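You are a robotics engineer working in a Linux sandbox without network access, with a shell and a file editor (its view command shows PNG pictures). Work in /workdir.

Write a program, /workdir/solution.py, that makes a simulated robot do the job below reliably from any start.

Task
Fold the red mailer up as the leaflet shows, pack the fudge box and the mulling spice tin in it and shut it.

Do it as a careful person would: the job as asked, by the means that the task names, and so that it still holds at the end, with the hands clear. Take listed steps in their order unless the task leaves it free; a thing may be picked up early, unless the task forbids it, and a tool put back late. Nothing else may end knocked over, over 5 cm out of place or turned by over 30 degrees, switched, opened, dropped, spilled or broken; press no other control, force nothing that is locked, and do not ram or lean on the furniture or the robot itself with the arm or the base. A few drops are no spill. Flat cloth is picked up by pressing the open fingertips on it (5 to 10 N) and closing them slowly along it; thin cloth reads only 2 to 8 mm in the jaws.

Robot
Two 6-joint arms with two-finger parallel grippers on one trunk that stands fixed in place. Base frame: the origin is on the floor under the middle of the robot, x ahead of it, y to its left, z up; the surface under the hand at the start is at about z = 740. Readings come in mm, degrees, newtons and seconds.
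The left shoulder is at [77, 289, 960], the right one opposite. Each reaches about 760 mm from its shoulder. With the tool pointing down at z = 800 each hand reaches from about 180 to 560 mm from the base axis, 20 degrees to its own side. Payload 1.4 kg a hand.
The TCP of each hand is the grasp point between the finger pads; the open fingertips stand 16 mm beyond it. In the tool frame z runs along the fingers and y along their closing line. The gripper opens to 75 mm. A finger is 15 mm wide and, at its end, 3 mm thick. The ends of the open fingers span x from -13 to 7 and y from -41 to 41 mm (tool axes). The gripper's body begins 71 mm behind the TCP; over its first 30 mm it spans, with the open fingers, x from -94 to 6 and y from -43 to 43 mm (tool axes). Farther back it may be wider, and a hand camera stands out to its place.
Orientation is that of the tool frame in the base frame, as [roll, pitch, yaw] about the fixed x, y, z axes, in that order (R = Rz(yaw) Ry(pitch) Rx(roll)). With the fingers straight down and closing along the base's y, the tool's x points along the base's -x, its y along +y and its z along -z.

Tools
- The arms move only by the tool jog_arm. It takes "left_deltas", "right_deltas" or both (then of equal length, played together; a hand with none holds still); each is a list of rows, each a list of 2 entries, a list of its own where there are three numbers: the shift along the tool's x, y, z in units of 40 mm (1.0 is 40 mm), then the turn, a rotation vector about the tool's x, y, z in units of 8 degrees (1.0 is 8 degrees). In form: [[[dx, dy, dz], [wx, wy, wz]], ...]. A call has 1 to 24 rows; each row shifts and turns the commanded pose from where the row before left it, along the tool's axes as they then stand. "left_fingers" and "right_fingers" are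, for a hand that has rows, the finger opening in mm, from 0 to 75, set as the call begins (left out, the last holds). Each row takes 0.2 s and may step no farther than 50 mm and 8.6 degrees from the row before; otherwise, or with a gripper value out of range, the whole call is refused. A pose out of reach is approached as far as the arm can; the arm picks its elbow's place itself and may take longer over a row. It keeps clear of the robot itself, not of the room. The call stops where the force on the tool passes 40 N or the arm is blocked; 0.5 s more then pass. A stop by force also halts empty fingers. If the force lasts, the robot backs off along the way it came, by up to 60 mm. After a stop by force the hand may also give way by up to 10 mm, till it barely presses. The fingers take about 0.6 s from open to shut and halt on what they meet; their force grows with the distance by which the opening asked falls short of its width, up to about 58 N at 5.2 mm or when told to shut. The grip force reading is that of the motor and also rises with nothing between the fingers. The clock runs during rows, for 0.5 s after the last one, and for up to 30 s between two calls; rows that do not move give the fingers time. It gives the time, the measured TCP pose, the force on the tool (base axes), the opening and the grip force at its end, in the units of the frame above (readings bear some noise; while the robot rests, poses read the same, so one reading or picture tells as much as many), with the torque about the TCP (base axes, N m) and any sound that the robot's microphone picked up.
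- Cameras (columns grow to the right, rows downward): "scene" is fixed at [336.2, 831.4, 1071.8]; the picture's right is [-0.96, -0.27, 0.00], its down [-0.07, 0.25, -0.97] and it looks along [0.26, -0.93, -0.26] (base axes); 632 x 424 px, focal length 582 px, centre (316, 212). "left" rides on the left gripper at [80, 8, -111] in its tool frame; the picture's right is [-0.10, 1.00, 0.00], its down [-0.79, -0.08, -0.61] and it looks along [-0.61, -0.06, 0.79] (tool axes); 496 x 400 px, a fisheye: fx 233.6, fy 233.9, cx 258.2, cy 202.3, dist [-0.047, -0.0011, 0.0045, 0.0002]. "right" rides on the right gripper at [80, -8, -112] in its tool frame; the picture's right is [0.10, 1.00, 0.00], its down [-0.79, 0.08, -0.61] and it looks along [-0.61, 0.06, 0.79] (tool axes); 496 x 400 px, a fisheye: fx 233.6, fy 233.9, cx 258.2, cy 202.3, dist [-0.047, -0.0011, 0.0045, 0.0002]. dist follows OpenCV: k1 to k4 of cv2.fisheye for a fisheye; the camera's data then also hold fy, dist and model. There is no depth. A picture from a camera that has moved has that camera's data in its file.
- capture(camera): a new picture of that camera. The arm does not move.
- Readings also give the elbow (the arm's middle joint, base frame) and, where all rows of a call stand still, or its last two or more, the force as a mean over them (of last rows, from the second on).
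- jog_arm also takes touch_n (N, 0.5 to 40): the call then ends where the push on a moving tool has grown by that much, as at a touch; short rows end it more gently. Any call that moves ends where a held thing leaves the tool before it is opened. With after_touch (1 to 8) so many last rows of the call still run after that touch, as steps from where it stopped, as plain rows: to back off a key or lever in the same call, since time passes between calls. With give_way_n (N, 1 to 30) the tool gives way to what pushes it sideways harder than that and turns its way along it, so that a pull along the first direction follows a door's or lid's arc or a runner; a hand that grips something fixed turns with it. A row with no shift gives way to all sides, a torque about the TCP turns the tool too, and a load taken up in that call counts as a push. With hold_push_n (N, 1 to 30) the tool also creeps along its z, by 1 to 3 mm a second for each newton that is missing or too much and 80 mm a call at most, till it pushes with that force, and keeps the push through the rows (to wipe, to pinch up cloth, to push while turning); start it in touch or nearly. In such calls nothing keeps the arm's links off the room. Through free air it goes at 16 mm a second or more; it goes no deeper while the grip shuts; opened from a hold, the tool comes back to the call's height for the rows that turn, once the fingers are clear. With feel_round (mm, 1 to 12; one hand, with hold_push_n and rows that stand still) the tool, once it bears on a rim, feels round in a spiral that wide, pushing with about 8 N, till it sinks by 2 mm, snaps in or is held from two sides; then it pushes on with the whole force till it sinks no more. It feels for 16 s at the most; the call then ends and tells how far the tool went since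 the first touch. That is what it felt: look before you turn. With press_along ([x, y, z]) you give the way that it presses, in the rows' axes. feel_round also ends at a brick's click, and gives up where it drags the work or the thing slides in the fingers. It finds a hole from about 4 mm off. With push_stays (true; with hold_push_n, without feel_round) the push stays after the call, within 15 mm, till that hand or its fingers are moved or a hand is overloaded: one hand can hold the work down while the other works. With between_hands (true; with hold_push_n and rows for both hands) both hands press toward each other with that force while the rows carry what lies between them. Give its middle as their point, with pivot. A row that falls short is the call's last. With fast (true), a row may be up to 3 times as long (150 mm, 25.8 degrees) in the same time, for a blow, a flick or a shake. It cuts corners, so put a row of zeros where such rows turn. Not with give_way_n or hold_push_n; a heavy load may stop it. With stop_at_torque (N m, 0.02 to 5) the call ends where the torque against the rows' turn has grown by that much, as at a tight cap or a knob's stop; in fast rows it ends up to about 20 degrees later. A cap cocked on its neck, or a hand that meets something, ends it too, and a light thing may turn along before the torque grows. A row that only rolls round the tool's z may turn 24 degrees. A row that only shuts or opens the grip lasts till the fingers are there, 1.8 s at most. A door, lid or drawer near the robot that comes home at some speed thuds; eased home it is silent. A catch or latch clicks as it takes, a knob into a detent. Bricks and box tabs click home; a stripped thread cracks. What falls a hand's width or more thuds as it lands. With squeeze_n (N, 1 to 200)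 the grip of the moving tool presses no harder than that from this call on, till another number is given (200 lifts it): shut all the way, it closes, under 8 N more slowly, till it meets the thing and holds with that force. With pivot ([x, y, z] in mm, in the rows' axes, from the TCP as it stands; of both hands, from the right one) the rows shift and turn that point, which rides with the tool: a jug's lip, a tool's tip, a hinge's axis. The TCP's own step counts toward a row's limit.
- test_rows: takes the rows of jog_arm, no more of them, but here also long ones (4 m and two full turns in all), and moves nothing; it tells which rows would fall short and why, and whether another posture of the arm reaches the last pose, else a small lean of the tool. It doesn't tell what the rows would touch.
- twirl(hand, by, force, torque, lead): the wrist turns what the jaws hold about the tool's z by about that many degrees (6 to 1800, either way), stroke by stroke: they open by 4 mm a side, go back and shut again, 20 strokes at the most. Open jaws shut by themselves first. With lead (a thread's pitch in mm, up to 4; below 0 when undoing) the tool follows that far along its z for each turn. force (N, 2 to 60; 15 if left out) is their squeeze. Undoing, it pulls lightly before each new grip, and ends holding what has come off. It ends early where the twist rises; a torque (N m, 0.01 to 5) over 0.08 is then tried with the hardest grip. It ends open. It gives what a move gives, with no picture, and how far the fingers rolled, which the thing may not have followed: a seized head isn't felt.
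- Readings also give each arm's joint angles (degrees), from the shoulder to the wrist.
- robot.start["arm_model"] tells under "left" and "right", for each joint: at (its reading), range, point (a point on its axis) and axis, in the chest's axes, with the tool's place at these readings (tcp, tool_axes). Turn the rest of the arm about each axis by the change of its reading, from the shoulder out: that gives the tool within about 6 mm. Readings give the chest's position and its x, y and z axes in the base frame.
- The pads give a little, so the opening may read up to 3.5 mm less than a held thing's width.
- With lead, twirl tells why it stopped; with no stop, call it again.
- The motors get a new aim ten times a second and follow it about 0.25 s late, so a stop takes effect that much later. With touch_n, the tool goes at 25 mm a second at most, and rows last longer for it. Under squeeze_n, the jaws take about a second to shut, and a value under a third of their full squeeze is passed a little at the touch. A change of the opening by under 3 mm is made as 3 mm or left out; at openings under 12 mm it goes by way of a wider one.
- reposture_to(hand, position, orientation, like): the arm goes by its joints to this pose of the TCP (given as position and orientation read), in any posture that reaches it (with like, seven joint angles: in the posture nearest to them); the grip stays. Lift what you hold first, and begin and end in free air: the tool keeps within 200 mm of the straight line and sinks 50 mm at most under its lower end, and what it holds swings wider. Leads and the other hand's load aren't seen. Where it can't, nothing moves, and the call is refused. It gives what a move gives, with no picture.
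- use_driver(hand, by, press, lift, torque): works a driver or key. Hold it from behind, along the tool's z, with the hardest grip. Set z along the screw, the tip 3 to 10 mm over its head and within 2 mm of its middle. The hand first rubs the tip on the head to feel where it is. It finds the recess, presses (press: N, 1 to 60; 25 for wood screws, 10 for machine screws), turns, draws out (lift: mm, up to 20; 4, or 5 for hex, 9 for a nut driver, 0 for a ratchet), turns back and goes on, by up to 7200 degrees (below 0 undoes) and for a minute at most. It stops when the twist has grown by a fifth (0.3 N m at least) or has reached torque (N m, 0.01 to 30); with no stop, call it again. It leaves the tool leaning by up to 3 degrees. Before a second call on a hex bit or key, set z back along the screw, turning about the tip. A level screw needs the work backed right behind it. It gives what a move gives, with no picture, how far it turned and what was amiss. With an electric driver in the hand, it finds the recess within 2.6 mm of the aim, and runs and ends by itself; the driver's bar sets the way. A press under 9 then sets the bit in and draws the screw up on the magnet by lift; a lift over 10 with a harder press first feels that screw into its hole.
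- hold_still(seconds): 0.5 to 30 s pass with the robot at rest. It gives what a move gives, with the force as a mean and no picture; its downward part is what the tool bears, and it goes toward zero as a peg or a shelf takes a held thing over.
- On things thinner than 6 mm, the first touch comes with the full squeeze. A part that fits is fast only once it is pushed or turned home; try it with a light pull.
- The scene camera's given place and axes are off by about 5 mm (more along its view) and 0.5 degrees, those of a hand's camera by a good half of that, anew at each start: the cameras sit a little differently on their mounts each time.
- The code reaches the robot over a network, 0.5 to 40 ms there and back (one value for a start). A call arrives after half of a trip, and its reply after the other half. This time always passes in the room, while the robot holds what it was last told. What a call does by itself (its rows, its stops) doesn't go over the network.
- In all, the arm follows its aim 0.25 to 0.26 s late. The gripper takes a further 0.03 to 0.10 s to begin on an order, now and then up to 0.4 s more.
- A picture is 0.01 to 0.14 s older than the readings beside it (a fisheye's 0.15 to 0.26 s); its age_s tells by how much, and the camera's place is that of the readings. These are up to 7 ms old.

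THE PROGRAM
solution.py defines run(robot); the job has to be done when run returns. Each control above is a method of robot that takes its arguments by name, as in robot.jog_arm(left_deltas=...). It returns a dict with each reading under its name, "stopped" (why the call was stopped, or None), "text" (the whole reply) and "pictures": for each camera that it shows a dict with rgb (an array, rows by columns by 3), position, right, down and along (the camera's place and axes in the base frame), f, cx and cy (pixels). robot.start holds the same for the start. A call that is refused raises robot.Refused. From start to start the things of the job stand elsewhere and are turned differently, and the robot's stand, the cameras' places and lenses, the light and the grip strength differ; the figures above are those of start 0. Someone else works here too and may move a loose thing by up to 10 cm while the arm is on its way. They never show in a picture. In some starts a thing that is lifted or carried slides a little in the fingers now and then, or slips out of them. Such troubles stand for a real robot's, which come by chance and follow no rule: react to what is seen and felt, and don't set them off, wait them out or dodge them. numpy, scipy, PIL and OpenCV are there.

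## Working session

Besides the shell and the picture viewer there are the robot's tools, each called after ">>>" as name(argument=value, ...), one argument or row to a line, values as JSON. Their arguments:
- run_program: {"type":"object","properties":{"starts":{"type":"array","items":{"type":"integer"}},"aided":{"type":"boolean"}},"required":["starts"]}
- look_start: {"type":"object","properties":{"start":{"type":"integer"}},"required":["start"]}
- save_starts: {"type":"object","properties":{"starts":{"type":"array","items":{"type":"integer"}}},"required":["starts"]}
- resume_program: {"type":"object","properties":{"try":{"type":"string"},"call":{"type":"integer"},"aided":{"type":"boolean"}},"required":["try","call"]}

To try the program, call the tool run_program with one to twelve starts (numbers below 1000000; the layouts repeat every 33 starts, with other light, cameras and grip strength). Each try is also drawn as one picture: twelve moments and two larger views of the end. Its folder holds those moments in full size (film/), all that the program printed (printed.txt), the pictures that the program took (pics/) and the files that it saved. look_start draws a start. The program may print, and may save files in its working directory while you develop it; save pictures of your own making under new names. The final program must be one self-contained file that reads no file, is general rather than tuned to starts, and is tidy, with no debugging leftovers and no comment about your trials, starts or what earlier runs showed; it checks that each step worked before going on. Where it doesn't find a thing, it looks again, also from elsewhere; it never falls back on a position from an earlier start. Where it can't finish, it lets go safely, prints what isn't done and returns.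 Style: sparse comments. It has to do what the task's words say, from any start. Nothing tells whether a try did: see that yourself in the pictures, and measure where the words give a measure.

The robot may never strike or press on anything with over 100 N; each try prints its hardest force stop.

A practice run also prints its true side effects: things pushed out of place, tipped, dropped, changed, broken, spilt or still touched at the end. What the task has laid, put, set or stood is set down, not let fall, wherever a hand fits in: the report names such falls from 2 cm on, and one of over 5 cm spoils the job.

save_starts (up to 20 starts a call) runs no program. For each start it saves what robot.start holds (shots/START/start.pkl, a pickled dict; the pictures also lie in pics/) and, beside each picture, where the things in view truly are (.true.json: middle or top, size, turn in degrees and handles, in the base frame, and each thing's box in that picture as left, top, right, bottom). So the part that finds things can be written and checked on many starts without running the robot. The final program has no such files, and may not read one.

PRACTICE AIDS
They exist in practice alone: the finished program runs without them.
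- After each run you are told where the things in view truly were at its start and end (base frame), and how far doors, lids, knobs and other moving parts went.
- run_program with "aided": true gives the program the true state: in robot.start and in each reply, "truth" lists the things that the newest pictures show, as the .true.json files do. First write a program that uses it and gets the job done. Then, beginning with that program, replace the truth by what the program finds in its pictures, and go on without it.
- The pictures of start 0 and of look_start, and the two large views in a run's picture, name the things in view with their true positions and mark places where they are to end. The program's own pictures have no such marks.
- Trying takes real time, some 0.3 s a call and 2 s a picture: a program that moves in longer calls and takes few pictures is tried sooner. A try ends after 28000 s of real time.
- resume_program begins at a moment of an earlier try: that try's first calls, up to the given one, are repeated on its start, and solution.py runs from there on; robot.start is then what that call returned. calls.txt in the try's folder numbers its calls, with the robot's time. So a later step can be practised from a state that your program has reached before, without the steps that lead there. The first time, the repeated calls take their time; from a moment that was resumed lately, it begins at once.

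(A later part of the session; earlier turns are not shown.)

```bash
cd /workdir && cat src/b_shapes.py src/c_mailer.py src/e_motion.py
```

```text
# ---------------------------------------------------------------- the robot's bulk

def hull(points):
    h = ConvexHull(points)
    return np.asarray(points, float)[h.vertices], np.unique(h.equations.round(6), axis=0)


def block(lo, hi):
    return [[x, y, z] for x in (lo[0], hi[0]) for y in (lo[1], hi[1]) for z in (lo[2], hi[2])]


def prism(x, z0, z1, r):
    return [[x + r * np.cos(a), r * np.sin(a), z] for a in np.arange(8) * np.pi / 4 for z in (z0, z1)]


FINGER = np.array([[x, y, z] for x, z, t in ((6, 16, 3), (-6, 16, 3), (-20, 0, 5), (-45, -28, 8), (6, -45, 23), (6, -60, 23),
                                             (-45, -60, 23)) for y in (0, t)], float)
FINGER_HULLS = {s: hull(FINGER * [1, s, 1]) for s in (-1, 1)}
BODY_HULLS = [hull(p) for p in (
    block((-94, -43, -90), (6, 43, -60)), block((-97, -43, -60), (-45, 43, -48)), prism(-44, -90, -195, 31),
    block((-15, -14, -126), (75, 14, -112)), block((72, -22, -135), (104, 22, -103)))]


def hand_hulls(opening):
    parts = []
    for s, (corners, planes) in FINGER_HULLS.items():
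        shift = np.array([0, s * opening / 2, 0])
        parts.append((corners + shift, np.c_[planes[:, :3], planes[:, 3] - planes[:, :3] @ shift]))
    return parts + BODY_HULLS


def arm_balls(h, q, opening):
    """Centres and radii of balls that cover the arm, from the shoulder out."""
    points, axes, P = links(h, q)
    out = SIDE[h] * axes[4]
    along = lambda a, b, n, r: np.c_[np.linspace(a, b, n), np.full(n, r)]
    w = opening / 2
    hand = np.array([[-44, 0, -166, 33], [-44, 0, -135, 31], [-44, 0, -105, 31], [10, 0, -119, 12], [35, 0, -119, 12],
                     [60, 0, -119, 12], [88, 0, -119, 22]]
                    + [[x, y, -75, 30] for x in (-18, -70) for y in (-22, 22)]
                    + [[x, s * (w + y), z, r] for s in (-1, 1)
                       for x, y, z, r in ((-10, 8, -42, 20), (-40, 5, -45, 18), (-8, 3, -14, 15), (0, 2, 8, 8))], float)
    hand[:, :3] = apply(P, hand[:, :3])
    return np.r_[along(points[1], points[2], 6, 42), along(points[2], points[3], 7, 36),
                 along(points[3] + 45 * out, points[4] + 78 * out, 3, 35), hand]


def ball_gap(a, b):
    return (norm(a[:, None, :3] - b[None, :, :3], axis=2) - a[:, None, 3] - b[None, :, 3]).min()


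def stand_gap(h, balls):
    """Room to the robot's platform, its pole and the arm's own upper part."""
    b = balls[9:]
    d = np.maximum(np.abs(b[:, :3] - [30, 0, 812]) - [138, 405, 48], 0)
    own = np.r_[balls[:9], [[60, 300 * SIDE[h], z, 45] for z in (880, 920, 960)]]
    return min((norm(d, axis=1) - b[:, 3]).min(), (np.hypot(b[:, 0] + 32, b[:, 1]) - b[:, 3] - 35).min(),
               ball_gap(own, balls[16:]))


def hull_gaps(P, opening, points):
    """Distance of each point from the fingers and from the hand's body."""
    X = apply(inv(P), points)
    d = np.array([(X @ planes[:, :3].T + planes[:, 3]).max(1) for _, planes in hand_hulls(opening)])
    return d[:2].min(0), d[2:].min(0)


# ---------------------------------------------------------------- the mailer
# Its frame: x to the right, y toward the lid, z up from the table. Outlines are those of the flat blank.

OUT = {'left': -1, 'right': 1}


def both_sides(half):
    return half + [(-x, y) for x, y in half[::-1]]


PANELS = {  # parent, a point on the crease, the way out from it, outline
    'base': (None, (0, 0), (0, 0), both_sides([(93.3, -56.5), (93.3, 56.5)])),
    'front wall': ('base', (0, -56.5), (0, -1),
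                   both_sides([(0, -109), (8, -112), (11, -120), (90, -120), (90, -56.5)])),
    'back wall': ('base', (0, 56.5), (0, 1), both_sides([(90, 56.5), (90, 119.4)])),
    'lid': ('back wall', (0, 119.4), (0, 1), both_sides([(82, 119.4), (82, 229)])),
    'tuck flap': ('lid', (0, 229), (0, 1), both_sides([(77, 229), (77, 266), (72, 279), (59, 284)]))}
EAR = [(90, 61), (141, 61), (141, 103.5), (116, 116.5), (90, 116.5)]
for _side, _s in OUT.items():
    for _name, _parent, _x, _outline in (
            ('front ear', 'front wall', 90, [(x, -y) for x, y in EAR[::-1]]),
            ('back ear', 'back wall', 90, EAR),
            ('outer wall', 'base', 93.3, [(93.3, -58), (156.3, -58), (156.3, 58), (93.3, 58)]),
            ('wall top', _side + ' outer wall', 156.3, [(156.3, -53), (163.1, -52.5), (163.1, 52.5), (156.3, 53)]),
            ('inner wall', _side + ' wall top', 163.1, [(163.1, -52.5), (223.5, -51), (223.5, 51), (163.1, 52.5)]),
            ('lid wing', 'lid', 82, [(82, 122), (100, 127), (120, 146), (134, 170), (134, 203), (82, 221)])):
        PANELS[_side + ' ' + _name] = (_parent, (_s * _x, 0), (_s, 0), [(_s * x, y) for x, y in _outline[::_s]])
NAMES = list(PANELS)
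CREASES = NAMES[1:]


def hangs_on(name, crease):
    return name == crease or (name != 'base' and hangs_on(PANELS[name][0], crease))


def panel_map():
    grid = np.full((900, 1000), -1, np.int16)
    for k, name in enumerate(NAMES):
        cv2.fillPoly(grid, [np.round((np.array(PANELS[name][3]) + [250, 140]) * 32).astype(np.int32)], k, shift=4)
    return grid


def panel_at(flat):
    cell = np.clip(np.round((flat[..., :2] + [250, 140]) * 2), 0, [999, 899]).astype(int)
    return PANEL_MAP[cell[..., 1], cell[..., 0]]


def rim(outline, spacing, inset=0):
    """Rows of x, y, the way out, and the number of the outline's side."""
    corners, rows = np.array(outline, float), []
    for k, (a, b) in enumerate(zip(corners, np.roll(corners, -1, 0))):
        length = norm(b - a)
        if length > 2 * inset + 1:
            d = (b - a) / length
            out = np.array([d[1], -d[0]]) * np.sign(cv2.contourArea(corners.astype(np.float32), True))
            rows += [[*(a + d * t), *out, k] for t in np.linspace(inset, length - inset, int(length / spacing) + 1)]
    return np.array(rows)


def dots(outline, spacing=7):
    corners = np.array(outline, np.float32)
    lo, hi = corners.min(0), corners.max(0)
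    inside = [(x, y) for x in np.arange(lo[0], hi[0], spacing) for y in np.arange(lo[1], hi[1], spacing)
              if cv2.pointPolygonTest(corners, (float(x), float(y)), True) > 2]
    flat = np.r_[rim(outline, 4)[:, :2], np.reshape(inside, (-1, 2))]
    return np.c_[flat, np.full(len(flat), 1.5)]


PANEL_MAP = panel_map()
DOTS = {name: dots(panel[3]) for name, panel in PANELS.items()}
RIM = np.vstack([np.c_[r, np.full(len(r), k)] for k, r in enumerate(rim(p[3], 5, 3) for p in PANELS.values())])
CUT = panel_at(RIM[:, :2] + 1.2 * RIM[:, 2:4]) < 0
HANGS = np.array([[hangs_on(name, crease) for crease in CREASES] for name in NAMES])
PIVOTS = np.array([[*p[1], 1.5] for p in PANELS.values()])
AXES = np.array([[p[2][1], -p[2][0], 0.] for p in PANELS.values()])


def frames(angles):
    """Where each panel of the flat blank is when the creases stand at these angles."""
    F = {'base': np.eye(4)}
    for name, at, axis in zip(CREASES, PIVOTS[1:], AXES[1:]):
        R = turn(axis * angles.get(name, 0))
        F[name] = F[PANELS[name][0]] @ pose(at - R @ at, R)
    return F


def card_dots(angles, without=()):
    return np.vstack([apply(M, DOTS[name]) for name, M in frames(angles).items() if name not in without])


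def first_hit(F, eye, points):
    """How far along the rays to the points the first panel lies, in shares of their lengths."""
    nearest = np.full(len(points), np.inf)
    for k, M in enumerate(F):
        start, way = (eye - M[:3, 3]) @ M[:3, :3], (points - eye) @ M[:3, :3]
        for z in (.2, 2.8):
            t = (z - start[2]) / (way[:, 2] + 1e-9)
            hit = (t > 0) & (panel_at(start + way * t[:, None]) == k)
            nearest[hit] = np.minimum(nearest[hit], t[hit])
    return nearest


# ---------------------------------------------------------------- getting about

UP = np.array([0, 0, 1.])
REST = {h: pose([290, 370 * SIDE[h], 930], DOWN) for h in HANDS}


def raised(P, dz):
    return pose([0, 0, dz]) @ P


def backed(P, by):
    return P @ pose([0, 0, -by])


def tilted(camera, x=0, y=0):
    """The camera's side toward an azimuth, the fingers tilted by so many degrees toward x and y."""
    return facing(camera, np.degrees(np.arctan2(y, x)), np.hypot(x, y))


def mirrored(s, p, way, point=TIP):
    """A pose given for the mailer's right side, on the side s."""
    camera, x, y = way
    return put([s * p[0], p[1], p[2]], tilted(camera if s > 0 else 180 - camera, s * x, y), point)


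def bearing(h, p):
    d = np.asarray(p)[:2] - [60, 300 * SIDE[h]]
    return np.degrees(np.arctan2(d[1], d[0])), norm(d)


def joint_way(h, poses, fine):
    """Poses between these, turning joint by joint while the fingertips go straight."""
    way, qs = [], [inverse(h, P)[0] for P in poses]
    for a, b, P, Q in zip(qs, qs[1:], poses, poses[1:]):
        n = int(max(norm(gap(P, Q)[:3]), 5 * np.abs(b - a).max()) / fine) + 1
        for t in np.arange(1, n) / n:
            J = forward(h, a + (b - a) * t)
            J[:3, 3] += apply(P, TIP) * (1 - t) + apply(Q, TIP) * t - apply(J, TIP)
            way.append(J)
        way.append(Q)
    return way


class Mover:
    """Moves the hands about the mailer and looks at it."""

    def __init__(self, robot):
        self.hands = Hands(robot)
        self.eye = Tracker(self.hands)
        self.lying = {}

    B = property(lambda self: self.eye.B)
    angles = property(lambda self: self.eye.angles)

    def panel(self, name, **angles):
        return frames({**self.angles, **{k.replace('_', ' '): v for k, v in angles.items()}})[name]

    def obstacles(self):
        unsure = {name: self.eye.doubt(name) for name in CREASES if self.eye.doubt(name) > 3.5}
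        points = [apply(self.B, card_dots({name: angle + k * unsure.get(name, 0) for name, angle in self.angles.items()}))
                  for k in ((0, -1, 1) if unsure else (0,))]
        for item in self.lying.values():
            a, b, c = item['size']
            points.append(apply(item['pose'], list(product(np.linspace(-a, a, 12) / 2, np.linspace(-b, b, 5) / 2, [c]))))
        return np.vstack(points)

    def room(self, h, P, opening, points):
        """Least room, in mm or thirds of a degree, that the arm has in this pose."""
        mate = self.hands.arm[OTHER[h]]
        q, margin = inverse(h, P)
        balls = arm_balls(h, q, opening)
        few, near = points[::6], points[norm(points - apply(P, [0, 0, -90]), axis=1) < 190]
        return min(3 * margin, stand_gap(h, balls) + 8, ball_gap(balls, arm_balls(mate.h, mate.q, mate.width)) + 4,
                   min(apply(P, corners)[:, 2].min() for corners, _ in hand_hulls(opening)) - TABLE,
                   np.min(hull_gaps(P, opening, near), initial=60), ball_gap(balls[6:16], np.c_[few, np.zeros(len(few))]))

    def travel(self, h, goal, opening=None, want=18):
        """Takes the hand through free air to a pose in the base frame."""
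        arm, points = self.hands.arm[h], self.obstacles()
        start, wide = arm.goal, max(arm.width, opening or 0)
        ends = [(apply(P, TIP), self.room(h, P, wide, points) - 1) for P in (start, goal)]

        def lack(route, worst):
            most, skip = 0, 0
            for P in joint_way(h, [start, *route, goal], 12):
                if (skip := skip - 1) < 0:
                    need = min([want] + [room + .15 * norm(apply(P, TIP) - p) for p, room in ends])
                    spare = self.room(h, P, wide, points) - need
                    most, skip = max(most, -spare), spare // 16
                    if most >= worst:
                        break
            return most

        lift = lambda P, z: raised(P, max(0, TABLE + z - P[2, 3]))
        outs = lambda P: [[], [backed(P, 70)], [lift(P, 110)], [lift(P, 180)], [lift(backed(P, 70), 150)],
                          [backed(P, 70), lift(backed(P, 120), 220)], [lift(backed(P, 70), 290)]]
        routes = [a + middle + b[::-1] for middle in ([], [REST[h]], [raised(REST[h], 80)])
                  for a, b in product(outs(start), outs(goal))]
        length = lambda route: sum(norm(gap(P, Q) * [1, 1, 1, 2, 2, 2]) for P, Q in zip([start, *route], [*route, goal]))
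        least, best = np.inf, None
        for route in sorted(routes, key=length):
            if (lacking := lack(route, least)) < least:
                least, best = lacking, route
            if least < 1.5:
                break
        if least > 1.5 or ends[1][1] < 6: say('travel', h, 'lack', round(least), 'ends', round(ends[0][1]), round(ends[1][1])) #dev
        if least > want - 2:
            raise Trouble('the %s hand finds no clear way' % h)
        if not self.hands.move(**{h: joint_way(h, [start, *best, goal], 38)}, step=45, spin=8.3, squeeze_n=200,
                               fingers={} if opening is None else {h: opening}):
            raise Trouble('the %s hand was stopped on its way' % h)

    def reach(self, h, P, opening=None):
        self.travel(h, self.B @ P, opening)

    def rest(self, *hands):
        for h in hands:
            self.travel(h, REST[h])

    def go(self, h, poses, force=None, point=TIP, opening=None, **options):
        """Moves one hand; poses and forces are in the mailer's frame."""
        poses = [self.B @ P for P in (poses if isinstance(poses, list) else [poses])]
        if force is not None:
            options['force'] = {h: (np.asarray(force, float) @ self.B[:3, :3].T, point)}
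        if opening is not None:
            options['fingers'] = {h: opening}
        return self.hands.move(**{h: poses}, **options)

    def at(self, h):
        return inv(self.B) @ self.hands.arm[h].now()

    def aim(self, h):
        return inv(self.B) @ self.hands.arm[h].goal

    def approach(self, h, P, opening):
        """Goes to a pose near the work, or to the one that a function gives, and takes its bearings from there."""
        wanted = P if callable(P) else lambda: P
        for _ in range(3):
            self.reach(h, wanted(), opening)
            if not self.eye.look(h):
                self.inspect(h)
            elif norm(gap(self.aim(h), wanted())[:3]) < 12:
                return
        self.reach(h, wanted(), opening)

    def viewpoints(self, h, names):
        F, points, arm = frames(self.angles), self.obstacles(), self.hands.arm[h]
        target = apply(self.B, np.mean([apply(F[name], DOTS[name]).mean(0) for name in ('base', *names, *names)], 0))
        azimuth, views = bearing(h, target)[0], [(self.eye.promise(h, arm.goal, names) - .3, arm.goal)]
        for tilt, aside, camera, far in product((15, 35, 55), (-55, -15, 25, 65), (-70, 0, 70), (110, 190)):
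            P = put(target, facing(azimuth + 180 + camera, azimuth - SIDE[h] * aside, tilt), (20, 0, far))
            if apply(P, [0, 0, -150])[0] < 520 and self.room(h, P, arm.width, points) > 24:
                views.append((self.eye.promise(h, P, names) + norm(gap(arm.goal, P) * [1, 1, 1, 2, 2, 2]) / 600, P))
        return [P for _, P in sorted(views, key=lambda view: view[0])]

    def inspect(self, h, search=None, within=2.5):
        """Looks, from one place after another, till the mailer is found and the creases' angles are known."""
        search, tried = dict(search or {}), []
        for _ in range(4):
            for P in self.viewpoints(h, search):
                if all(norm(gap(P, Q) * [1, 1, 1, 2, 2, 2]) > 90 for Q in tried):
                    tried.append(P)
                    with suppress(Trouble):
                        if P is not self.hands.arm[h].goal:
                            self.travel(h, P)
                        break
            if self.eye.look(h, search):
                search = {name: span for name, span in search.items() if self.eye.doubt(name) > within}
                if not search:
                    return
        raise Trouble('the %s cannot be made out' % ' and '.join(search or ['mailer']))
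```

```bash
cd /workdir && cat src/g_tray.py
```

```text
# ---------------------------------------------------------------- folding the tray

WORK_TRAY = planar(424, 0, -90)
EAR_WAYS = {  # height of the push, then the ear's angle with the hand's way of leaning
    'front': (35, [(-12, -88, -25, 16), (40, -88, -25, 15), (85, -88, -29, 18), (125, -94, -38, 16), (157, -96, -35, 2)]),
    'back': (18, [(-14, -86, -63, 3), (40, -114, -47, 4), (85, -135, -31, 18), (125, -145, -15, 25), (157, -135, 5, 38)])}
ROLL_UP = [  # the three creases, place of the fingertip on the inner wall, opening, the hand's lean, force
    (15, 3, 3, 205, -14, 0, -62, 9, .7), (30, 8, 8, 205, -14, 0, -65, 10, 1), (48, 17, 16, 205, -14, 0, -60, 13, 1.3),
    (65, 28, 26, 205, -12, 0, -50, 21, 1.6), (78, 37, 34, 203, -6, 25, -40, 29, 2), (88, 45, 42, 201, 2, 52, -32, 36, 2.5)]
LOCKING = [  # opening, push of the palm
    (36, 4), (22, 3), (9.3, 3), (9.3, 14), (13, 16), (8.8, 3), (8.8, 18), (13, 20), (8.2, 3), (8.2, 22), (13, 22), (16, 22)]
PALM = (6, 0, -63)


def crease_moment(length, angle, rest=0):
    """N mm with which a crease of this length resists."""
    return length / 30 * np.clip(angle - rest, 0, 12 + .4 * max(angle - 12, 0))


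def on_panel(name, angle, point):
    """A point of the flat blank when this panel stands at the angle, and the way into its outer face."""
    M = frames({name: angle})[name]
    return apply(M, point), M[:3, 2]


def along_keys(keys, value):
    keys = np.array(keys, float)
    return [np.interp(value, keys[:, 0], column) for column in keys.T[1:]]


def wall_grasp(x, camera, leaning, angle):
    M = frames({'front wall': angle})['front wall'] @ inv(frames({'front wall': 90})['front wall'])
    return M @ put([x, -56.5, 37.5], tilted(camera, leaning, 0))


def side_creases(side):
    return [side + part for part in (' outer wall', ' wall top', ' inner wall')]


class Folder(Clearer):
    """Folds the blank into an open tray."""

    def __init__(self, robot):
        super().__init__(robot)
        self.holding, self.locked = {}, set()

    def measure(self, h, spans, within=2.5):
        """spans: for each crease that has changed, the least, the likeliest and the largest angle."""
        for name, (low, likely, high) in spans.items():
            self.eye.expect({name: likely}, (high - low) / 5)
        self.inspect(h, {name: (span[0], span[2]) for name, span in spans.items()}, within)

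    def pinch_up(self, spot, outward, sideways, press, squeeze):
        """Stands one fingertip on the spot, pinches the flap's edge with the other and rolls it up."""
        h, out = 'right', np.array([0, outward, 0.])
        arm, R = self.hands.arm[h], turn(out * sideways) @ facing(180)
        standing = lambda width: (0, -np.sign(R[:, 1] @ out) * width / 2, 16)
        rolled = lambda p, a, width=75: put(p, turn(np.cross(out, UP) * a) @ R, standing(width))
        p = np.array([*spot, 3 + abs(sideways) / 10])
        self.approach(h, rolled(p + 50 * UP, -2.8), 75)
        self.go(h, rolled(p + 10 * UP, -2.8))
        self.hands.settle(h)
        self.go(h, rolled(p - 2 * UP, -2.8), step=5, wait=0)
        self.go(h, rolled(p, -2.8), force=-press * UP, point=standing(75))
        self.hands.grip(h, 0, wait=8, squeeze_n=squeeze)
        tip = standing(arm.width)
        show(self, 'pinched', [h], tip) #dev
        p[:2] = apply(self.at(h), tip)[:2]
        self.go(h, [rolled(p, a, arm.width) for a in np.linspace(3, 50, 7)], force=-press * UP, point=tip, spin=8, wait=0)
        show(self, 'rolled', [h], tip) #dev
        self.go(h, [raised(self.at(h), z) for z in (8, 20, 65)], opening=75, wait=0)
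        self.eye.moved(3, 1.5)

    def lift_front_wall(self):
        for tries in range(6):
            if self.angles['front wall'] > 26 - 2 * tries:
                return
            self.pinch_up((-30, -49), -1, 6, 18, 14)
            self.measure('right', {'front wall': (-4, 22, 52)})
        raise Trouble('the front wall does not come up')

    def hold_base(self):
        P = put([0, -36, 3.5], tilted(180, 4, 44))
        self.reach('right', raised(P, 65), 0)
        self.go('right', [raised(P, 8), raised(P, -1)], step=10, wait=0)
        self.go('right', P, force=-21 * UP)
        self.eye.loosen(5, 'front wall')

    def leave_base(self):
        P = self.aim('right')
        self.go('right', [raised(P, 4), raised(backed(P, 40), 15), raised(backed(P, 130), 15)])

    def lift_back_wall(self):
        """Ends with the right hand holding the base down."""
        for _ in range(4):
            self.pinch_up((104, 45), 1, -12, 20, 12)
            self.eye.expect({'back wall': 16}, 3)
            self.hold_base()
            self.measure('left', {'back wall': (-2, 16, 40)}, 1.5)
            if self.angles['back wall'] > 11.5:
                return
            self.rest('left')
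            self.leave_base()
        raise Trouble('the back wall does not come up')

    def overfold_back_wall(self):
        """Card springs back, so the wall is laid far over; gives the angle that it reached."""
        rest = self.angles['back wall']

        def at(angle, radius, tilt):
            p, inward = on_panel('back wall', angle, (0, 56.5 + radius, -3))
            return put(p, tilted(180, 8, -tilt)), inward * crease_moment(180, angle, rest) / radius

        keys = [(34, 185, 80), (43, 130, 80), (54, 70, 72), (72, 52, 62), (90, 55, 55), (110, 57, 47), (127, 58, 40)]
        keys = [key for key in keys if key[0] > rest]
        start = pose([0, 40, 0]) @ at(*keys[0])[0]
        if rest < 30:
            start = put([0, 315, max(30, 200 * np.sin(np.radians(rest)) - 22)], tilted(180, 8, -77))
        self.approach('left', start, 0)
        if rest < 30:
            self.go('left', pose([0, -70, 0]) @ start)
        poses, forces = zip(*(at(*key) for key in keys))
        self.go('left', list(poses), force=forces, step=18)
        show(self, 'b127') #dev
        for angle, newtons in ((139, 8), (146, 14), (151, 19), (154, 22), (156, 25), (157, 28), (158, 32)):
            P, push = at(angle, 57, 183 - angle)
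            pressed = self.go('left', P, force=newtons * unit(push), step=8, wait=2)
            _, y, z = apply(self.at('left'), TIP)
            peak = 182.5 - np.degrees(np.arctan2(z - 1.5, 56.5 - y))
            show(self, 'b%d=%d' % (angle, peak)) #dev
            if peak > 156 or not pressed:
                break
        self.go('left', [at(angle, 52, tilt)[0] for angle, tilt in ((140, 38), (115, 45), (90, 55), (70, 62))], step=15)
        self.go('left', pose([0, 60, 20]) @ self.aim('left'))
        self.leave_base()
        self.eye.moved(4, 2)
        self.eye.expect({'lid': -9}, 5)
        self.measure('right', {'back wall': (50, 86, 102), 'left back ear': (-52, -28, 8), 'right back ear': (-52, -28, 8)}, 4)
        return peak

    def backstop(self, height):
        """The left hand's shut fingers stand behind the back wall."""
        P = put(on_panel('back wall', self.angles['back wall'], (10, 56.5 + height, -4))[0], tilted(180, 3, -50))
        self.approach('left', pose([0, 30, 15]) @ P, 0)
        self.go('left', P, step=10)
        return P

    def overfold_front_wall(self, newtons):
        rest, R = self.angles['front wall'], tilted(180, 0, 10)
        edge = on_panel('front wall', rest, (0, -120, 0))[0]
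        self.approach('right', put([25, edge[1] - 26, 75], R), 0)
        stop = self.backstop(7)
        self.go('right', put([25, edge[1] - 16, np.clip(edge[2] - 12, 9, 40)], R))
        for angle, y, z in ((45, -98, 24), (60, -82, 32), (90, -61, 45), (120, -36, 44), (135, -25, 38)):
            if angle > rest + 8:
                push = on_panel('front wall', max(angle, 90), (0, 0, 0))[1] * crease_moment(180, angle, rest) / 48
                self.hands.move(left=self.B @ stop, right=self.B @ put([25, y, z], R), step=12, wait=0,
                                force={'right': (self.B[:3, :3] @ push, TIP), 'left': (-self.B[:3, 1] * push[1], TIP)})
                show(self, 'f%d' % angle) #dev
        for angle, share in ((142, .5), (148, 1)):
            p, inward = on_panel('front wall', angle, (25, -108.5, -2))
            self.go('right', put(p, R), force=newtons * share * unit(inward - .6 * UP), step=8, wait=2)
            show(self, 'f%d' % angle) #dev
        self.go('right', [put([25, y, z], R) for y, z in ((-30, 42), (-62, 52), (-90, 60), (-100, 95))], step=15)
        self.go('left', pose([0, 50, 25]) @ stop)
        self.eye.moved(5, 3)
        self.eye.loosen(5, 'back wall')
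        self.measure('right', {'front wall': (30, 80, 102), 'left front ear': (-30, -4, 8), 'right front ear': (-30, -4, 8)}, 4)

    def fold_back_wall(self):
        for tries in range(3):
            if self.angles['back wall'] < 11.5:
                self.lift_back_wall()
            else:
                self.hold_base()
            peak = self.overfold_back_wall()
            if self.angles['back wall'] > 85 or (peak > 154 - tries and self.angles['back wall'] > 75):
                return
        raise Trouble('the back wall does not stay up')

    def fold_front_wall(self):
        for newtons in (17, 24, 30):
            if self.angles['front wall'] >= 70:
                return
            self.overfold_front_wall(newtons)
        if self.angles['front wall'] < 62:
            raise Trouble('the front wall does not stay up')

    def take(self, h, grasp, way_out, opening, width):
        """Grips the mailer where the function grasp says, coming against way_out (tool axes)."""
        for _ in range(3):
            self.approach(h, lambda: grasp() @ pose(way_out), opening)
            self.go(h, grasp(), step=15)
            self.hands.settle(h, within=1.5)
            self.hands.grip(h, 0, wait=7, squeeze_n=30)
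            show(self, 'took', [h]) #dev
            held = -2.5 < self.hands.arm[h].width - width < 2
            self.holding[h], self.eye.rocking = way_out, .4
            self.eye.moved(1.5, 1)
            if held:
                return
            self.let_go(h)
            self.eye.moved(6, 3)
        raise Trouble('the %s hand gets no hold of the mailer' % h)

    def let_go(self, h):
        if h in self.holding:
            self.go(h, self.aim(h), wait=0)
            self.hands.grip(h, 34, squeeze_n=200)
            self.go(h, self.aim(h) @ pose(self.holding.pop(h)))
            self.eye.rocking = .4 if self.holding else .1
            self.eye.moved(1.5, 1)

    def hold_front(self, h, grasp, angle, goal=None):
        """Grips the front wall, stands it at the angle and slides the mailer to the goal."""
        if h not in self.holding:
            self.take(h, lambda: wall_grasp(*grasp, self.angles['front wall']), 55 * wall_grasp(*grasp, 90)[2, :3], 36, 3)
        B, P = self.B, wall_grasp(*grasp, angle)
        if goal is not None:
            shift, by = (goal - B)[:2, 3], wrap(yaw_of(goal) - yaw_of(B))
            self.hands.move(**{h: [planar(*(B[:2, 3] + shift * t), yaw_of(B) + by * t) @ P for t in np.linspace(0, 1, 9)]},
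                            step=25, spin=6)
            self.eye.moved(5, 3, goal)
            self.eye.loosen(4, 'back wall')
        self.go(h, P, force=-6 * UP)
        self.eye.expect({'front wall': angle}, 2.5)
        show(self, 'held', [h]) #dev

    def turn_lid_away(self):
        if abs(wrap(yaw_of(self.B) + 90)) > 55:
            self.rest('left')
            self.hold_front('right', (20, 180, 0), 80, planar(415, -20, -50))
            self.free_front('right')
        self.rest('right')
        self.hold_front('left', (-40, 180, 35), 86, WORK_TRAY)

    def free_front(self, h):
        self.let_go(h)
        self.eye.loosen(7, 'front wall')

    def overfold_ear(self, side, which, peak):
        s, name, (height, ways) = OUT[side], '%s %s ear' % (side, which), EAR_WAYS[which]
        rest, y = self.angles[name], (56.5 + height) * (1 if which == 'back' else -1)

        def at(angle):
            M = frames({**self.angles, name: angle})[name]
            R = mirrored(s, UP, along_keys(ways, angle))[:3, :3]
            return put(apply(M, (s * 130, y, -4)), R), M[:3, 2] * crease_moment(55, angle, rest) / 40

        def start():
            behind = 51 * np.sin(np.radians(max(0, -self.angles[name]))) * np.sign(y)
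            return pose([0, behind, 0]) @ at(max(0, self.angles[name]) - 14)[0]

        self.approach(side, lambda: backed(start(), 55), 0)
        poses, forces = zip(*map(at, [*(a for a in (15, 40, 65, 85, 105, 125) if a > rest), peak]))
        self.go(side, [start(), *poses], force=[np.zeros(3), *forces], step=12)
        show(self, 'ear', [side]) #dev
        way = self.B[:3, :3] @ unit(forces[-1])
        if self.hands.arm[side].miss() @ way > 2:
            self.hands.insist(side, way, most=6)
            show(self, 'insist', [side]) #dev
        P = at(peak - 8)[0]
        self.go(side, [P, raised(P, 25), raised(P, 80)], step=15)
        self.eye.moved(2, 1.5)
        self.eye.loosen(6, which + ' wall')
        self.measure(side, {name: (min(rest, 0) - 12, 84, 120)}, 4)

    def fold_ears(self, side):
        for which in ('back', 'front'):
            name, peak = '%s %s ear' % (side, which), 153
            for tries in range(4):
                if self.angles[name] > 77 - 3 * tries:
                    break
                peak = min(peak + 1.4 * (85 - self.angles[name]) * (tries > 0 and self.angles[name] > 55), 172)
                self.overfold_ear(side, which, peak)
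            else:
                if self.angles[name] < 65:
                    raise Trouble('the %s does not stay folded' % name)

    def right_back_wall(self, side):
        """Eases the back wall upright, so that its ear fits under the side's top."""
        at = lambda x, angle, off: mirrored(OUT[side], on_panel('back wall', angle, (x, 82.5, -off))[0], (-86, -63, 3))
        self.approach(side, lambda: at(150, self.angles['back wall'] - 14, 14), 0)
        self.go(side, at(80, self.angles['back wall'] - 14, 14))
        self.go(side, at(80, 94, 5), force=[0, -4, 0], step=8)
        show(self, 'upright', [side]) #dev
        self.go(side, [at(80, 70, 14), at(160, 70, 14)])
        self.eye.expect({'back wall': 83}, 4)
        self.eye.moved(4, 2)

    def get_under_side(self, side):
        """The holding hand tips the tray so that the other's fingertips can slide under the flap."""
        s, holder = OUT[side], OTHER[side]
        under = lambda x, z: mirrored(s, (x, -14, z), (-90, -60, 9))
        self.approach(side, under(258, 28), 0)
        G, edge = self.aim(holder), pose([-s * 93.3, 0, 0])
        tipped = lambda a: edge @ pose(R=rot('y', -s * a)) @ inv(edge) @ G
        self.go(holder, [tipped(a) for a in (3, 5, 7)], force=-4 * UP, step=8, spin=3)
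        show(self, 'tipped') #dev
        self.go(side, [under(235, 12), under(203, 12)], step=20)
        self.go(holder, [tipped(a) for a in (5, 3, 0)], force=-4 * UP, step=8, spin=3, wait=0)
        self.go(holder, G, force=-9 * UP)
        self.eye.moved(2, 1)
        self.eye.expect(dict(zip(side_creases(side), (6, 1, 1))), 2.5)
        self.eye.look(side)

    def curl_side(self, side):
        """Curls the side over the ears and ends with the fingers astride it."""
        s, names = OUT[side], side_creases(side)
        for *angles, x, y, opening, tilt_x, tilt_y, newtons in ROLL_UP:
            M, tip = frames(dict(zip(names, angles)))[names[2]], (0, s * (opening / 2 + 1.5 * (opening > 0)), 16)
            P = put(apply(M, (s * x, y, -2)), mirrored(s, UP, (-90, tilt_x, tilt_y))[:3, :3], tip)
            self.go(side, P, force=newtons * M[:3, 2], point=tip, opening=opening, step=12, wait=2 * (opening > 0))
            show(self, 's%d' % angles[0], [side], tip) #dev
        for y, z, opening, tilt in ((10, 38, 50, -22), (14, 28, 46, -12), (17, 19, 40, -4)):
            tip = (0, -s * opening / 2, 16)
            self.go(side, mirrored(s, (95, y, z), (-90, tilt, 42), tip), force=-2 * UP, point=tip, opening=opening, step=6)
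            show(self, 'z%d' % z, [side], tip) #dev

    def lock_side(self, side):
        """The jaws bring the tabs over their slots and the palm presses them in; tells whether they clicked."""
        s, clicks = OUT[side], self.hands.clicks
        for opening, newtons in LOCKING:
            P = mirrored(s, (95, 18, 11), (-90, 0, 42), (0, -s * max(opening, 9.5) / 2, 16))
            self.go(side, P, force=-newtons * UP, point=PALM, opening=opening, step=6, wait=4)
            show(self, 'w%.1f ' % opening + tab_text(self, side), [side]) #dev
            if self.hands.clicks > clicks:
                break
        P = mirrored(s, (90, 18, 11), (-90, 0, 42))
        self.go(side, P, force=-12 * UP, point=PALM, opening=24, wait=2)
        show(self, 'open', [side]) #dev
        self.go(side, [P, backed(P, 80)])
        self.eye.moved(2, 1.5)
        return self.hands.clicks > clicks

    def fold_side(self, side):
        names = side_creases(side)
        if side not in self.locked:
            if not self.locked:
                self.right_back_wall(side)
            self.get_under_side(side)
            self.curl_side(side)
            checkpoint(self, side + '_curled') #dev
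            if not self.lock_side(side):
                raise Trouble('the %s side does not lock' % side)
            self.eye.expect({**dict.fromkeys(names, 90), side + ' front ear': 90, side + ' back ear': 90}, 1.5)
            self.eye.expect({'front wall': 88.5, 'back wall': 88.5}, 2)
            self.inspect(side)
            self.locked.add(side)

    def hold_side(self, h):
        P = mirrored(OUT[h], (90, 0, 30), (-90, 0, 35))
        if h not in self.holding:
            self.take(h, lambda: P, -60 * UP, 34, 9)
        self.go(h, P, force=-6 * UP)

    def fold_right_ears(self):
        self.turn_lid_away()
        self.fold_ears('right')

    def hand_over_front(self):
        if 'right' not in self.holding:
            self.free_front('left')
            self.rest('left')
        self.hold_front('right', (40, 0, -35), 86)

    def fold_left_ears(self):
        self.hand_over_front()
        self.fold_ears('left')

    def fold_left_side(self):
        self.hand_over_front()
        self.hold_front('right', (40, 0, -35), 90)
        self.fold_side('left')

    def fold_right_side(self):
        self.let_go('right')
        self.rest('right')
        self.hold_side('left')
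        self.fold_side('right')
        self.let_go('left')
```

```bash
cd /workdir && cat src/h_lid.py dev/dv.py dev/e42.py dev/lg.sh dev/mk.sh
```

```text
# ---------------------------------------------------------------- packing and shutting

WORK_TUCK, WORK_LID = planar(402, 0, -90), planar(410, -60, -15)
TUCK_REST = 54
WING_WAY = [  # the wing's angle, place of the pushing fingertip along and before the lid, opening
    (15, 120, 8, 12), (35, 115, 24, 29), (55, 106, 34, 39), (75, 95, 40, 45), (95, 80, 41, 46), (115, 65, 38, 43),
    (135, 54, 30, 35), (150, 48, 22, 26), (165, 45, 13, 15)]
SHUT_WAY = [(10, 66), (22, 76), (32, 84), (40, 94), (45, 104), (50, 112), (55, 115), (59, 115), (63, 114), (67, 112)]


class Packer(Folder):
    """Packs the tray and shuts its lid."""

    def __init__(self, robot):
        super().__init__(robot)
        self.packed = {}

    def find_in_tray(self, h, name, floor):
        """Tells whether the thing is seen to lie in the tray."""
        s = OUT[h]
        for p, way in (((10, -12, 105), (0, 0, 9)), ((0, -20, 120), (-90, 0, 12)), ((-20, -12, 100), (0, -15, 15))):
            with suppress(Trouble):
                self.reach(h, mirrored(s, p, way), 75)
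            self.eye.look(h)
            for level in sorted({floor, 3}, reverse=True):
                item = find_item(self.eye.view, name, TABLE + level)
                report_item(self, name, item) #dev
                if item and (np.abs((place := inv(self.B) @ item['pose'])[:2, 3]) < [70, 45]).all():
                    self.packed[name] = dict(item, place=place)
                    return True
        return False

    def pack(self, name):
        h, below = self.hand_for[name], list(self.packed.values())
        s, floor = OUT[h], 3 + sum(item['size'][2] for item in below)
        x, y = np.clip(below[0]['place'][:2, 3], [-30, -16], [30, 8]) if below else (0, 3)
        for _ in range(4):
            G, item = self.pick(h, name)
            width = item['size'][1]
            M = pose([x, y, floor + width / 13], rot('x', 9) @ rot('z', 180 * (s * G[0, 0] < 0)))
            Q, beside = M @ G, self.B @ pose([s * 200 - x, -20, 0]) @ M
            way = level_way(h, G, item['pose'], beside[:2, 3], [yaw_of(beside)])
            way += [raised(beside @ G, 88 - floor), self.B @ raised(Q, 88 - floor), self.B @ raised(Q, 25)]
            carried = self.carry(h, way, item)
            show(self, 'above', [h]) #dev
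            if carried:
                self.hands.settle(h, within=2)
                self.go(h, raised(Q, -1), step=6)
                show(self, 'down', [h]) #dev
            self.hands.grip(h, width + 7, squeeze_n=200)
            P = self.aim(h)
            self.go(h, [raised(P, 30), raised(P, max(35, 120 - P[2, 3]))])
            self.eye.moved(2, 1)
            if self.find_in_tray(h, name, floor):
                return self.rest(h)
            self.seek(name)
        raise Trouble('the %s does not get into the mailer' % name)

    def pack_both(self):
        self.rest(*HANDS)
        for name in ITEMS:
            if name not in self.packed:
                self.pack(name)

    def tuck_grasp(self, h, lid=None, tuck=None):
        s, angles = OUT[h], self.angles
        M = self.panel('tuck flap', lid=angles['lid'] if lid is None else lid,
                       tuck_flap=angles['tuck flap'] if tuck is None else tuck)
        z = -unit([s * .92, .39, 0])
        x = np.array([-s * z[1], s * z[0], 0])
        return M @ put([s * 42, 250, 1.5], np.column_stack([x, np.cross(z, x), z]))

    def hold_tuck(self, h):
        if h not in self.holding:
            self.take(h, lambda: self.tuck_grasp(h), -55 * UP, 40, 3)

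    def fold_tuck(self):
        if self.angles['tuck flap'] > 40:
            return
        self.hold_front('left', (-40, 180, 42), 90, WORK_TUCK)
        self.hold_tuck('right')
        rest, turns = self.angles['lid'], np.array([20, 45, 70, 95, 115])
        lids = rest + (-35 - rest) * turns / 115
        self.go('right', [self.tuck_grasp('right', lid, tuck) for lid, tuck in zip(lids, turns)],
                force=[-self.panel('lid', lid=lid)[:3, 2] * (crease_moment(154, tuck) + crease_moment(164, -lid)) / 110
                       for lid, tuck in zip(lids, turns)])
        show(self, 'tuck', ['right']) #dev
        self.go('right', [self.tuck_grasp('right', -20, 80), self.tuck_grasp('right', 0, TUCK_REST)])
        show(self, 'back', ['right']) #dev
        self.eye.expect({'lid': 0, 'tuck flap': TUCK_REST}, 5)
        self.eye.moved(3, 2)

    def overfold_wing(self, side):
        s, name = OUT[side], side + ' lid wing'
        R = mirrored(s, UP, (183, -70, -2))[:3, :3]
        tip = lambda opening: (0, np.sign(R[:, 1] @ self.panel('lid')[:3, 2]) * opening / 2, 16)
        at = lambda x, before, opening: put(apply(self.panel('lid'), (s * x, 180, 1.5 + before)), R, tip(opening))
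        self.approach(side, lambda: backed(at(120, -20, 0), 45), 0)
        self.go(side, at(120, -20, 0))
        normal, rest = self.panel('lid')[:3, 2], self.angles[name]
        for angle, x, before, opening in WING_WAY:
            push = frames({**self.angles, name: angle})[name][:3, 2] * crease_moment(99, angle, rest) / 38
            push -= normal * (push @ normal) * np.clip((angle - 95) / 30, 0, 1)
            self.go(side, at(x, before, opening), force=push, point=tip(opening), opening=opening, step=10, wait=2)
            show(self, 'w%d' % angle, [side], tip(opening)) #dev
        self.hands.grip(side, 0, squeeze_n=25)
        show(self, 'pinch', [side]) #dev
        for x, before, opening in ((52, 32, 40), (70, 50, 58), (98, 54, 62)):
            self.go(side, at(x, before, opening), opening=opening, step=15, wait=2, squeeze_n=200)
        self.go(side, backed(self.aim(side), 55))
        self.eye.moved(3, 2)
        self.eye.loosen(3, 'lid', 'tuck flap')
        self.measure(side, {name: (-10, 92, 125)}, 4)

    def fold_wings(self):
        for side in HANDS:
            name, holder = side + ' lid wing', OTHER[side]
            if self.angles[name] > 75:
                continue
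            if holder not in self.holding:
                self.let_go(side)
                self.rest(side)
                self.eye.loosen(5, 'lid', 'tuck flap')
                self.hold_tuck(holder)
            self.go(holder, self.tuck_grasp(holder, 0), force=-7 * UP)
            self.eye.expect({'lid': 0}, 4)
            self.let_go(side)
            for _ in range(3):
                self.overfold_wing(side)
                if self.angles[name] > 75:
                    break
            else:
                raise Trouble('the %s does not stay folded' % name)
        for h in HANDS:
            self.let_go(h)
        self.eye.loosen(5, 'lid', 'tuck flap')

    def turn_for_shutting(self):
        off = gap(self.B, WORK_LID)
        if norm(off[:2]) > 25 or abs(off[5]) > 12:
            self.rest('right')
            self.hold_front('left', (-40, 180, 42), 90, WORK_LID)
            self.let_go('left')

    def guiding(self, lid, tuck, off=0):
        """One fingertip on the tuck flap and the other on or over the lid; gives the pose and the opening."""
        on_tuck = apply(self.panel('tuck flap', lid=lid, tuck_flap=tuck), (0, 262, -off))
        if lid < 36:
            tilt = np.interp(lid, (0, 10, 32), (20, 16, 4))
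            R = tilted(180, max(0, tilt - 10), tilt)
            return put(on_tuck, R, (0, -30 * np.sign(R[1, 1]), 16)), 60
        span = apply(self.panel('lid', lid=lid), (0, 193, -3 * (lid < 43))) - on_tuck
        return put(on_tuck + span / 2, tilted(180, 0, np.degrees(np.arctan2(span[2], span[1])))), norm(span)

    def guide_tuck_in(self, stop):
        hands, R = self.hands, self.B[:3, :3]
        lid_rest, tuck_rest = self.angles['lid'], self.angles['tuck flap']
        extra = {h: np.zeros(3) for h in HANDS}
        for lid, tuck in [(lid_rest, tuck_rest)] + [key for key in SHUT_WAY if key[0] > lid_rest + 3]:
            P, opening = self.guiding(lid, tuck)
            on_tuck = 4.5 * (tuck - tuck_rest) / 33
            on_lid = (.8 * crease_moment(164, lid - lid_rest) - on_tuck * (33 + 109.6 * np.cos(np.radians(tuck)))) / 74
            push = .8 * R @ (on_tuck * self.panel('tuck flap', lid=lid, tuck_flap=tuck)[:3, 2]
                             + max(0, on_lid) * (lid > 35) * self.panel('lid', lid=lid)[:3, 2])
            back = -R[:, 1] * max(0, push @ R[:, 1] - 1.5)
            for _ in range(3 if lid > 42 else 1):
                hands.move(left=self.B @ stop, right=self.B @ P, fingers={'right': opening}, step=10,
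                           force={'right': (push + extra['right'], TIP), 'left': (back + extra['left'], TIP)})
                show(self, 'c%d/%d' % (lid, tuck)) #dev
                for h, arm in hands.arm.items():
                    if norm(arm.miss()) > 1.5:
                        extra[h] += .75 * np.linalg.solve(arm.softness(), arm.miss())
                        extra[h] *= min(1, 10 / norm(extra[h]))
                if norm(hands.arm['right'].miss()) < 2.5:
                    break

    def press_lid(self, stop):
        R = tilted(180, 0, 3)
        tip = (0, 31 * np.sign(R[1, 1]), 16)
        on_lid = lambda lid: put(apply(self.panel('lid', lid=lid), (0, 195, 0)), R, tip)
        self.hands.move(left=self.B @ stop, right=self.B @ on_lid(70), force={'right': (-2 * UP, TIP)}, fingers={'right': 62}, step=5)
        for lid, newtons in ((76, 3), (84, 4), (90, 6), (90, 12)):
            self.go('right', on_lid(lid), force=-newtons * UP, point=tip, step=6, wait=2)
            show(self, 'p%d' % lid, ['right']) #dev
        self.go('right', [raised(on_lid(90), z) for z in (8, 40, 90)], step=15)

    def shut(self):
        for _ in range(4):
            if self.angles['lid'] > 86:
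                return
            self.turn_for_shutting()
            stop = put((0, 58, 35), tilted(180, 0, -55))
            self.approach('left', pose([0, 30, 12]) @ stop, 0)
            self.approach('right', lambda: self.guiding(self.angles['lid'], self.angles['tuck flap'], off=25)[0], 60)
            self.go('left', stop, step=10)
            self.guide_tuck_in(stop)
            self.press_lid(stop)
            self.go('left', pose([0, 50, 30]) @ stop)
            self.eye.moved(4, 2)
            self.eye.expect({'left lid wing': 90, 'right lid wing': 90}, 3)
            self.measure('right', {'lid': (30, 88, 94), 'tuck flap': (30, 88, 110)}, 30)
        raise Trouble('the lid does not stay shut')


# ================================================================ DEV
import os, pickle, glob, time, traceback
np.set_printoptions(precision=1, suppress=True, linewidth=220)
_lf = None; _real={}; _count={}
def say(*a):
    global _lf
    if _lf is None: _lf = open('log.txt', 'w')
    print(*a, file=_lf, flush=True)
class Spy:
    def __init__(s, robot):
        s.r = robot; s.start = robot.start; s.Refused = robot.Refused; s.n = 0; s.truth = {}; s.note(robot.start); s.t=0
    def note(s, r):
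        s.t=r.get('time',0) if 'time' in r else getattr(s,'t',0)
        for t in r.get('truth', []) or []: s.truth[t['name'].replace('red mailer ', '')] = dict(t, n=s.n)
    def __getattr__(s, k):
        def f(**kw):
            t0=time.time(); r = getattr(s.r, k)(**kw); s.n += 1; s.note(r); _real[k]=_real.get(k,0)+time.time()-t0; _count[k]=_count.get(k,0)+1
            extra = [l[:160] for l in r['text'].split('\n') if l and not l.startswith(('time', 'left_', 'right_', 'chest', 'stops so far')) and 'joints allow' not in l]
            if extra and k not in ('capture','test_rows'): say('   !', s.n, [e[:75] for e in extra], *([vec(r[h+'_wrist_force']) for h in HANDS] if r.get('stopped') else []))
            return r
        return f
SHORT = {'front wall':'F','back wall':'B','left front ear':'lfe','right front ear':'rfe','left back ear':'lbe','right back ear':'rbe','left outer wall':'lo','right outer wall':'ro','left wall top':'lt','right wall top':'rt','left inner wall':'li','right inner wall':'ri','lid':'L','left lid wing':'lw','right lid wing':'rw','tuck flap':'T'}
_shown={}
def angles_text(spy,every=False):
    o=[]
    for n, t in sorted(spy.truth.items()):
        if n in SHORT and (abs(t['now']-_shown.get(n,0))>1.5 or every and abs(t['now'])>1.5):
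            _shown[n]=t['now']; o.append(f"{SHORT[n]}={t['now']:.0f}{'' if t['n']==spy.n else '?'}")
    return ' '.join(o)
PIV={'front wall':(0,-56.5),'back wall':(0,56.5),'lid':(0,119.4),'tuck flap':(0,229)}
for _h,_s in OUT.items(): PIV.update({_h+' outer wall':(93.3*_s,0),_h+' wall top':(156.3*_s,0),_h+' inner wall':(163.1*_s,0),_h+' front ear':(90*_s,-88.8),_h+' back ear':(90*_s,88.8),_h+' lid wing':(82.2*_s,172.7)})
def true_angles(spy): return {n:t['now'] for n,t in spy.truth.items() if n in PANELS}
def true_box(spy):
    m = spy.truth['red mailer']; F=frames(true_angles(spy)); a=[[0,0]]; b=[m['centre'][:2]]
    for n,t in spy.truth.items():
        if n in PIV and t['n']==m['n']: a.append(apply(F[n],[*PIV[n],1.5])[:2]); b.append(t['pivot'][:2])
    a=np.array(a); b=np.array(b)
    o=least_squares(lambda v:np.r_[(a@rot('z',v[2])[:2,:2].T+v[:2]-b).ravel(),v[2]-m['yaw']],[*m['centre'][:2],m['yaw']],loss='soft_l1')
    return planar(*o.x)
def vec(v,d=0): return '['+' '.join(f'{x:.{d}f}'.replace('-0','0',1) if abs(x)<.5*10**-d else f'{x:.{d}f}' for x in v)+']'
def box_text(spy,B):
    m = spy.truth.get('red mailer')
    if not m: return ''
    return vec(gap(B,true_box(spy))[[0,1,5]],1)+(f" tilt{m['tilt']:.0f}" if m['tilt']>.7 else '')+('' if m['n']==spy.n else '?')
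def show(W, tag, hs=HANDS, point=TIP):
    H=W.hands; spy = H.robot; o = f'[{spy.n}] {tag:7s}'; I = inv(W.B)
    for h in hs:
        a = H.arm[h]; o += f" {h[0]}:{vec(apply(I @ a.now(), point))} e{vec(apply(I @ a.now(), point) - apply(I @ a.goal, point))}"+(f" f{vec(I[:3,:3]@a.push[0])}" if a.push[0].any() else '')+f" w{a.width:.1f}"+(f' g{a.grip:.0f}' if a.grip>3 else '')
    say(o, '|', angles_text(spy), '|', box_text(spy,W.B))
def tab_text(W,side):
    t=true_angles(W.hands.robot); p=apply(frames(t)[side+' inner wall'],[OUT[side]*226.9,0,1.5]); return f"tab{abs(p[0]):.1f},{p[2]:.1f}"
def overlay(v,e):
    im=(255*(v.pic['rgb'][:,:,::-1]/255.)**.75).astype(np.uint8); k=1.3; im=cv2.resize(im,None,fx=k,fy=k,interpolation=cv2.INTER_CUBIC)
    for c in cv2.findContours(v.free.copy(),cv2.RETR_LIST,cv2.CHAIN_APPROX_NONE)[0]: cv2.polylines(im,[((c+.5)*k).astype(np.int32)],True,(255,120,0),1)
    for u,f,d,c in zip(e['u'],e['found'],e['denied'],e['cut']):
        cv2.circle(im,tuple(np.round(((u+.5)*k-.5)*8).astype(int).tolist()),9,((255,255,0) if c else (0,255,0)) if f else (255,0,255) if d else (128,128,128),-1,cv2.LINE_AA,3)
    return im
def report_look(T,view,fit,tag,before=None):
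    spy=T.hands.robot; e=fit['edges']; t=true_angles(spy); o=f"[{spy.n}] look {view.arm.h[0]} {tag} {e['found'].sum()}/{e['denied'].sum()}/{len(e['u'])} s{fit['surprise']:.0f}"
    if before: o+=' d'+vec(gap(inv(before[0])@before[1],inv(T.B)@view.camera()),1)
    A=T.angles if tag=='ok' else dict(zip(CREASES,fit['angles']))
    o+=' '+' '.join(f"{SHORT[n]}={A[n]:.0f}~{T.doubt(n):.0f}({t.get(n,np.nan):.0f})" for n in CREASES if abs(A[n]-t.get(n,A[n]))>2.5 or T.doubt(n)>3 or n in getattr(T,'searched',()))
    say(o,'|',box_text(spy,T.B))
    cv2.imwrite(f'L{spy.n}_{tag}.jpg',overlay(view,e))
def dump_look(T,view,search):
    spy=T.hands.robot; arms={h:{k:v for k,v in a.__dict__.items() if k!='lens'} for h,a in T.hands.arm.items()}
    pickle.dump(dict(x=T.x,P=T.P.astype(np.float32),rocking=T.rocking,edge=T.table_edge,pic=view.pic,h=view.arm.h,arms=arms,search=search,truth=spy.truth,n=spy.n,extra={k:v for k,v in T.__dict__.items() if k not in ('hands','x','P','view')}),open(f'L{spy.n}.pkl','wb'))
def report_item(W,name,item):
    spy=W.hands.robot; t=spy.truth.get(name)
    if item is None: return say(f'[{spy.n}] item',name[:5],'NOT SEEN')
    o=f"[{spy.n}] item {name[:5]} {vec([*item['pose'][:2,3],yaw_of(item['pose'])])} e{item['error']:.1f} {item['size'][2]}"
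    if t: g=gap(planar(*t['centre'][:2],t['yaw']),item['pose']); o+=' off'+vec([g[0],g[1],wrap(g[5],180)])
    say(o)
def snap(W, cam, tag):
    p = W.hands.picture(cam); cv2.imwrite(f'{tag}_{cam}.png', p['rgb'][:, :, ::-1]); return p
def checkpoint(W, name):
    H=W.hands; spy=H.robot; skip=lambda d,*k:{a:b for a,b in d.items() if a not in k}
    pickle.dump(dict(W=skip(W.__dict__,'hands','eye'),H=skip(H.__dict__,'robot','arm'),arm={h:a.__dict__ for h,a in H.arm.items()},T=skip(W.eye.__dict__,'hands','view'),n=spy.n,truth=spy.truth),open(f'cp_{name}.pkl','wb'))
    say('CHECKPOINT', name, os.path.basename(os.getcwd()), spy.n, f't={spy.t:.0f} cpu={time.process_time():.0f}', {k[:3]:(_count[k],round(v)) for k,v in _real.items()}, vec(W.eye.x[60:63]), angles_text(spy,True))
def restore(robot, run, name, cls=None):
    d = pickle.load(open(glob.glob(f'/workdir/runs/{run}*/cp_{name}.pkl')[0], 'rb')); spy = Spy(robot); spy.n = d['n']; spy.truth = d['truth'] | spy.truth
    class Old:
        start=dict(d['H']['reply'],pictures={h:d['arm'][h]['lens'] for h in HANDS})
    W=(cls or Job)(Old); W.__dict__.update(d['W']); W.hands.__dict__.update(d['H']); W.hands.robot=spy; W.eye.__dict__.update(d['T'])
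    for h in HANDS: W.hands.arm[h].__dict__.update(d['arm'][h])
    return W
Job=Packer
STEPS='survey set_both_aside lay_out_blank lift_front_wall fold_back_wall fold_front_wall fold_right_ears fold_left_ears fold_left_side fold_right_side pack_both fold_tuck fold_wings turn_for_shutting shut'.split()
Packer.set_both_aside=lambda W:[W.set_aside(n) for n in ITEMS]
def go_on(robot,run=None,name=None,until=None):
    W=restore(robot,run,name) if run else Job(Spy(robot))
    try:
        for n in STEPS[STEPS.index(name)+1 if name in STEPS else 0:]:
            getattr(W,n)(); checkpoint(W,n)
            if n==until: break
    except Exception: say(traceback.format_exc()[-900:])
    return W
#!/bin/bash
# compact log: lg.sh [run] [tail n]
cd /workdir; d=$(ls -d runs/${1:-}* | tail -1); echo $d; tail -${2:-200} $d/log.txt | sed -E 's/ +/ /g' | sed -E 's/ w0.0 g4[0-9]//g; s/ \| \|/ |/' | cut -c1-${3:-220}; tail -15 $d/printed.txt
#!/bin/bash
cd /workdir; cat src/*.py dev/dv.py "$@" > solution.py
```

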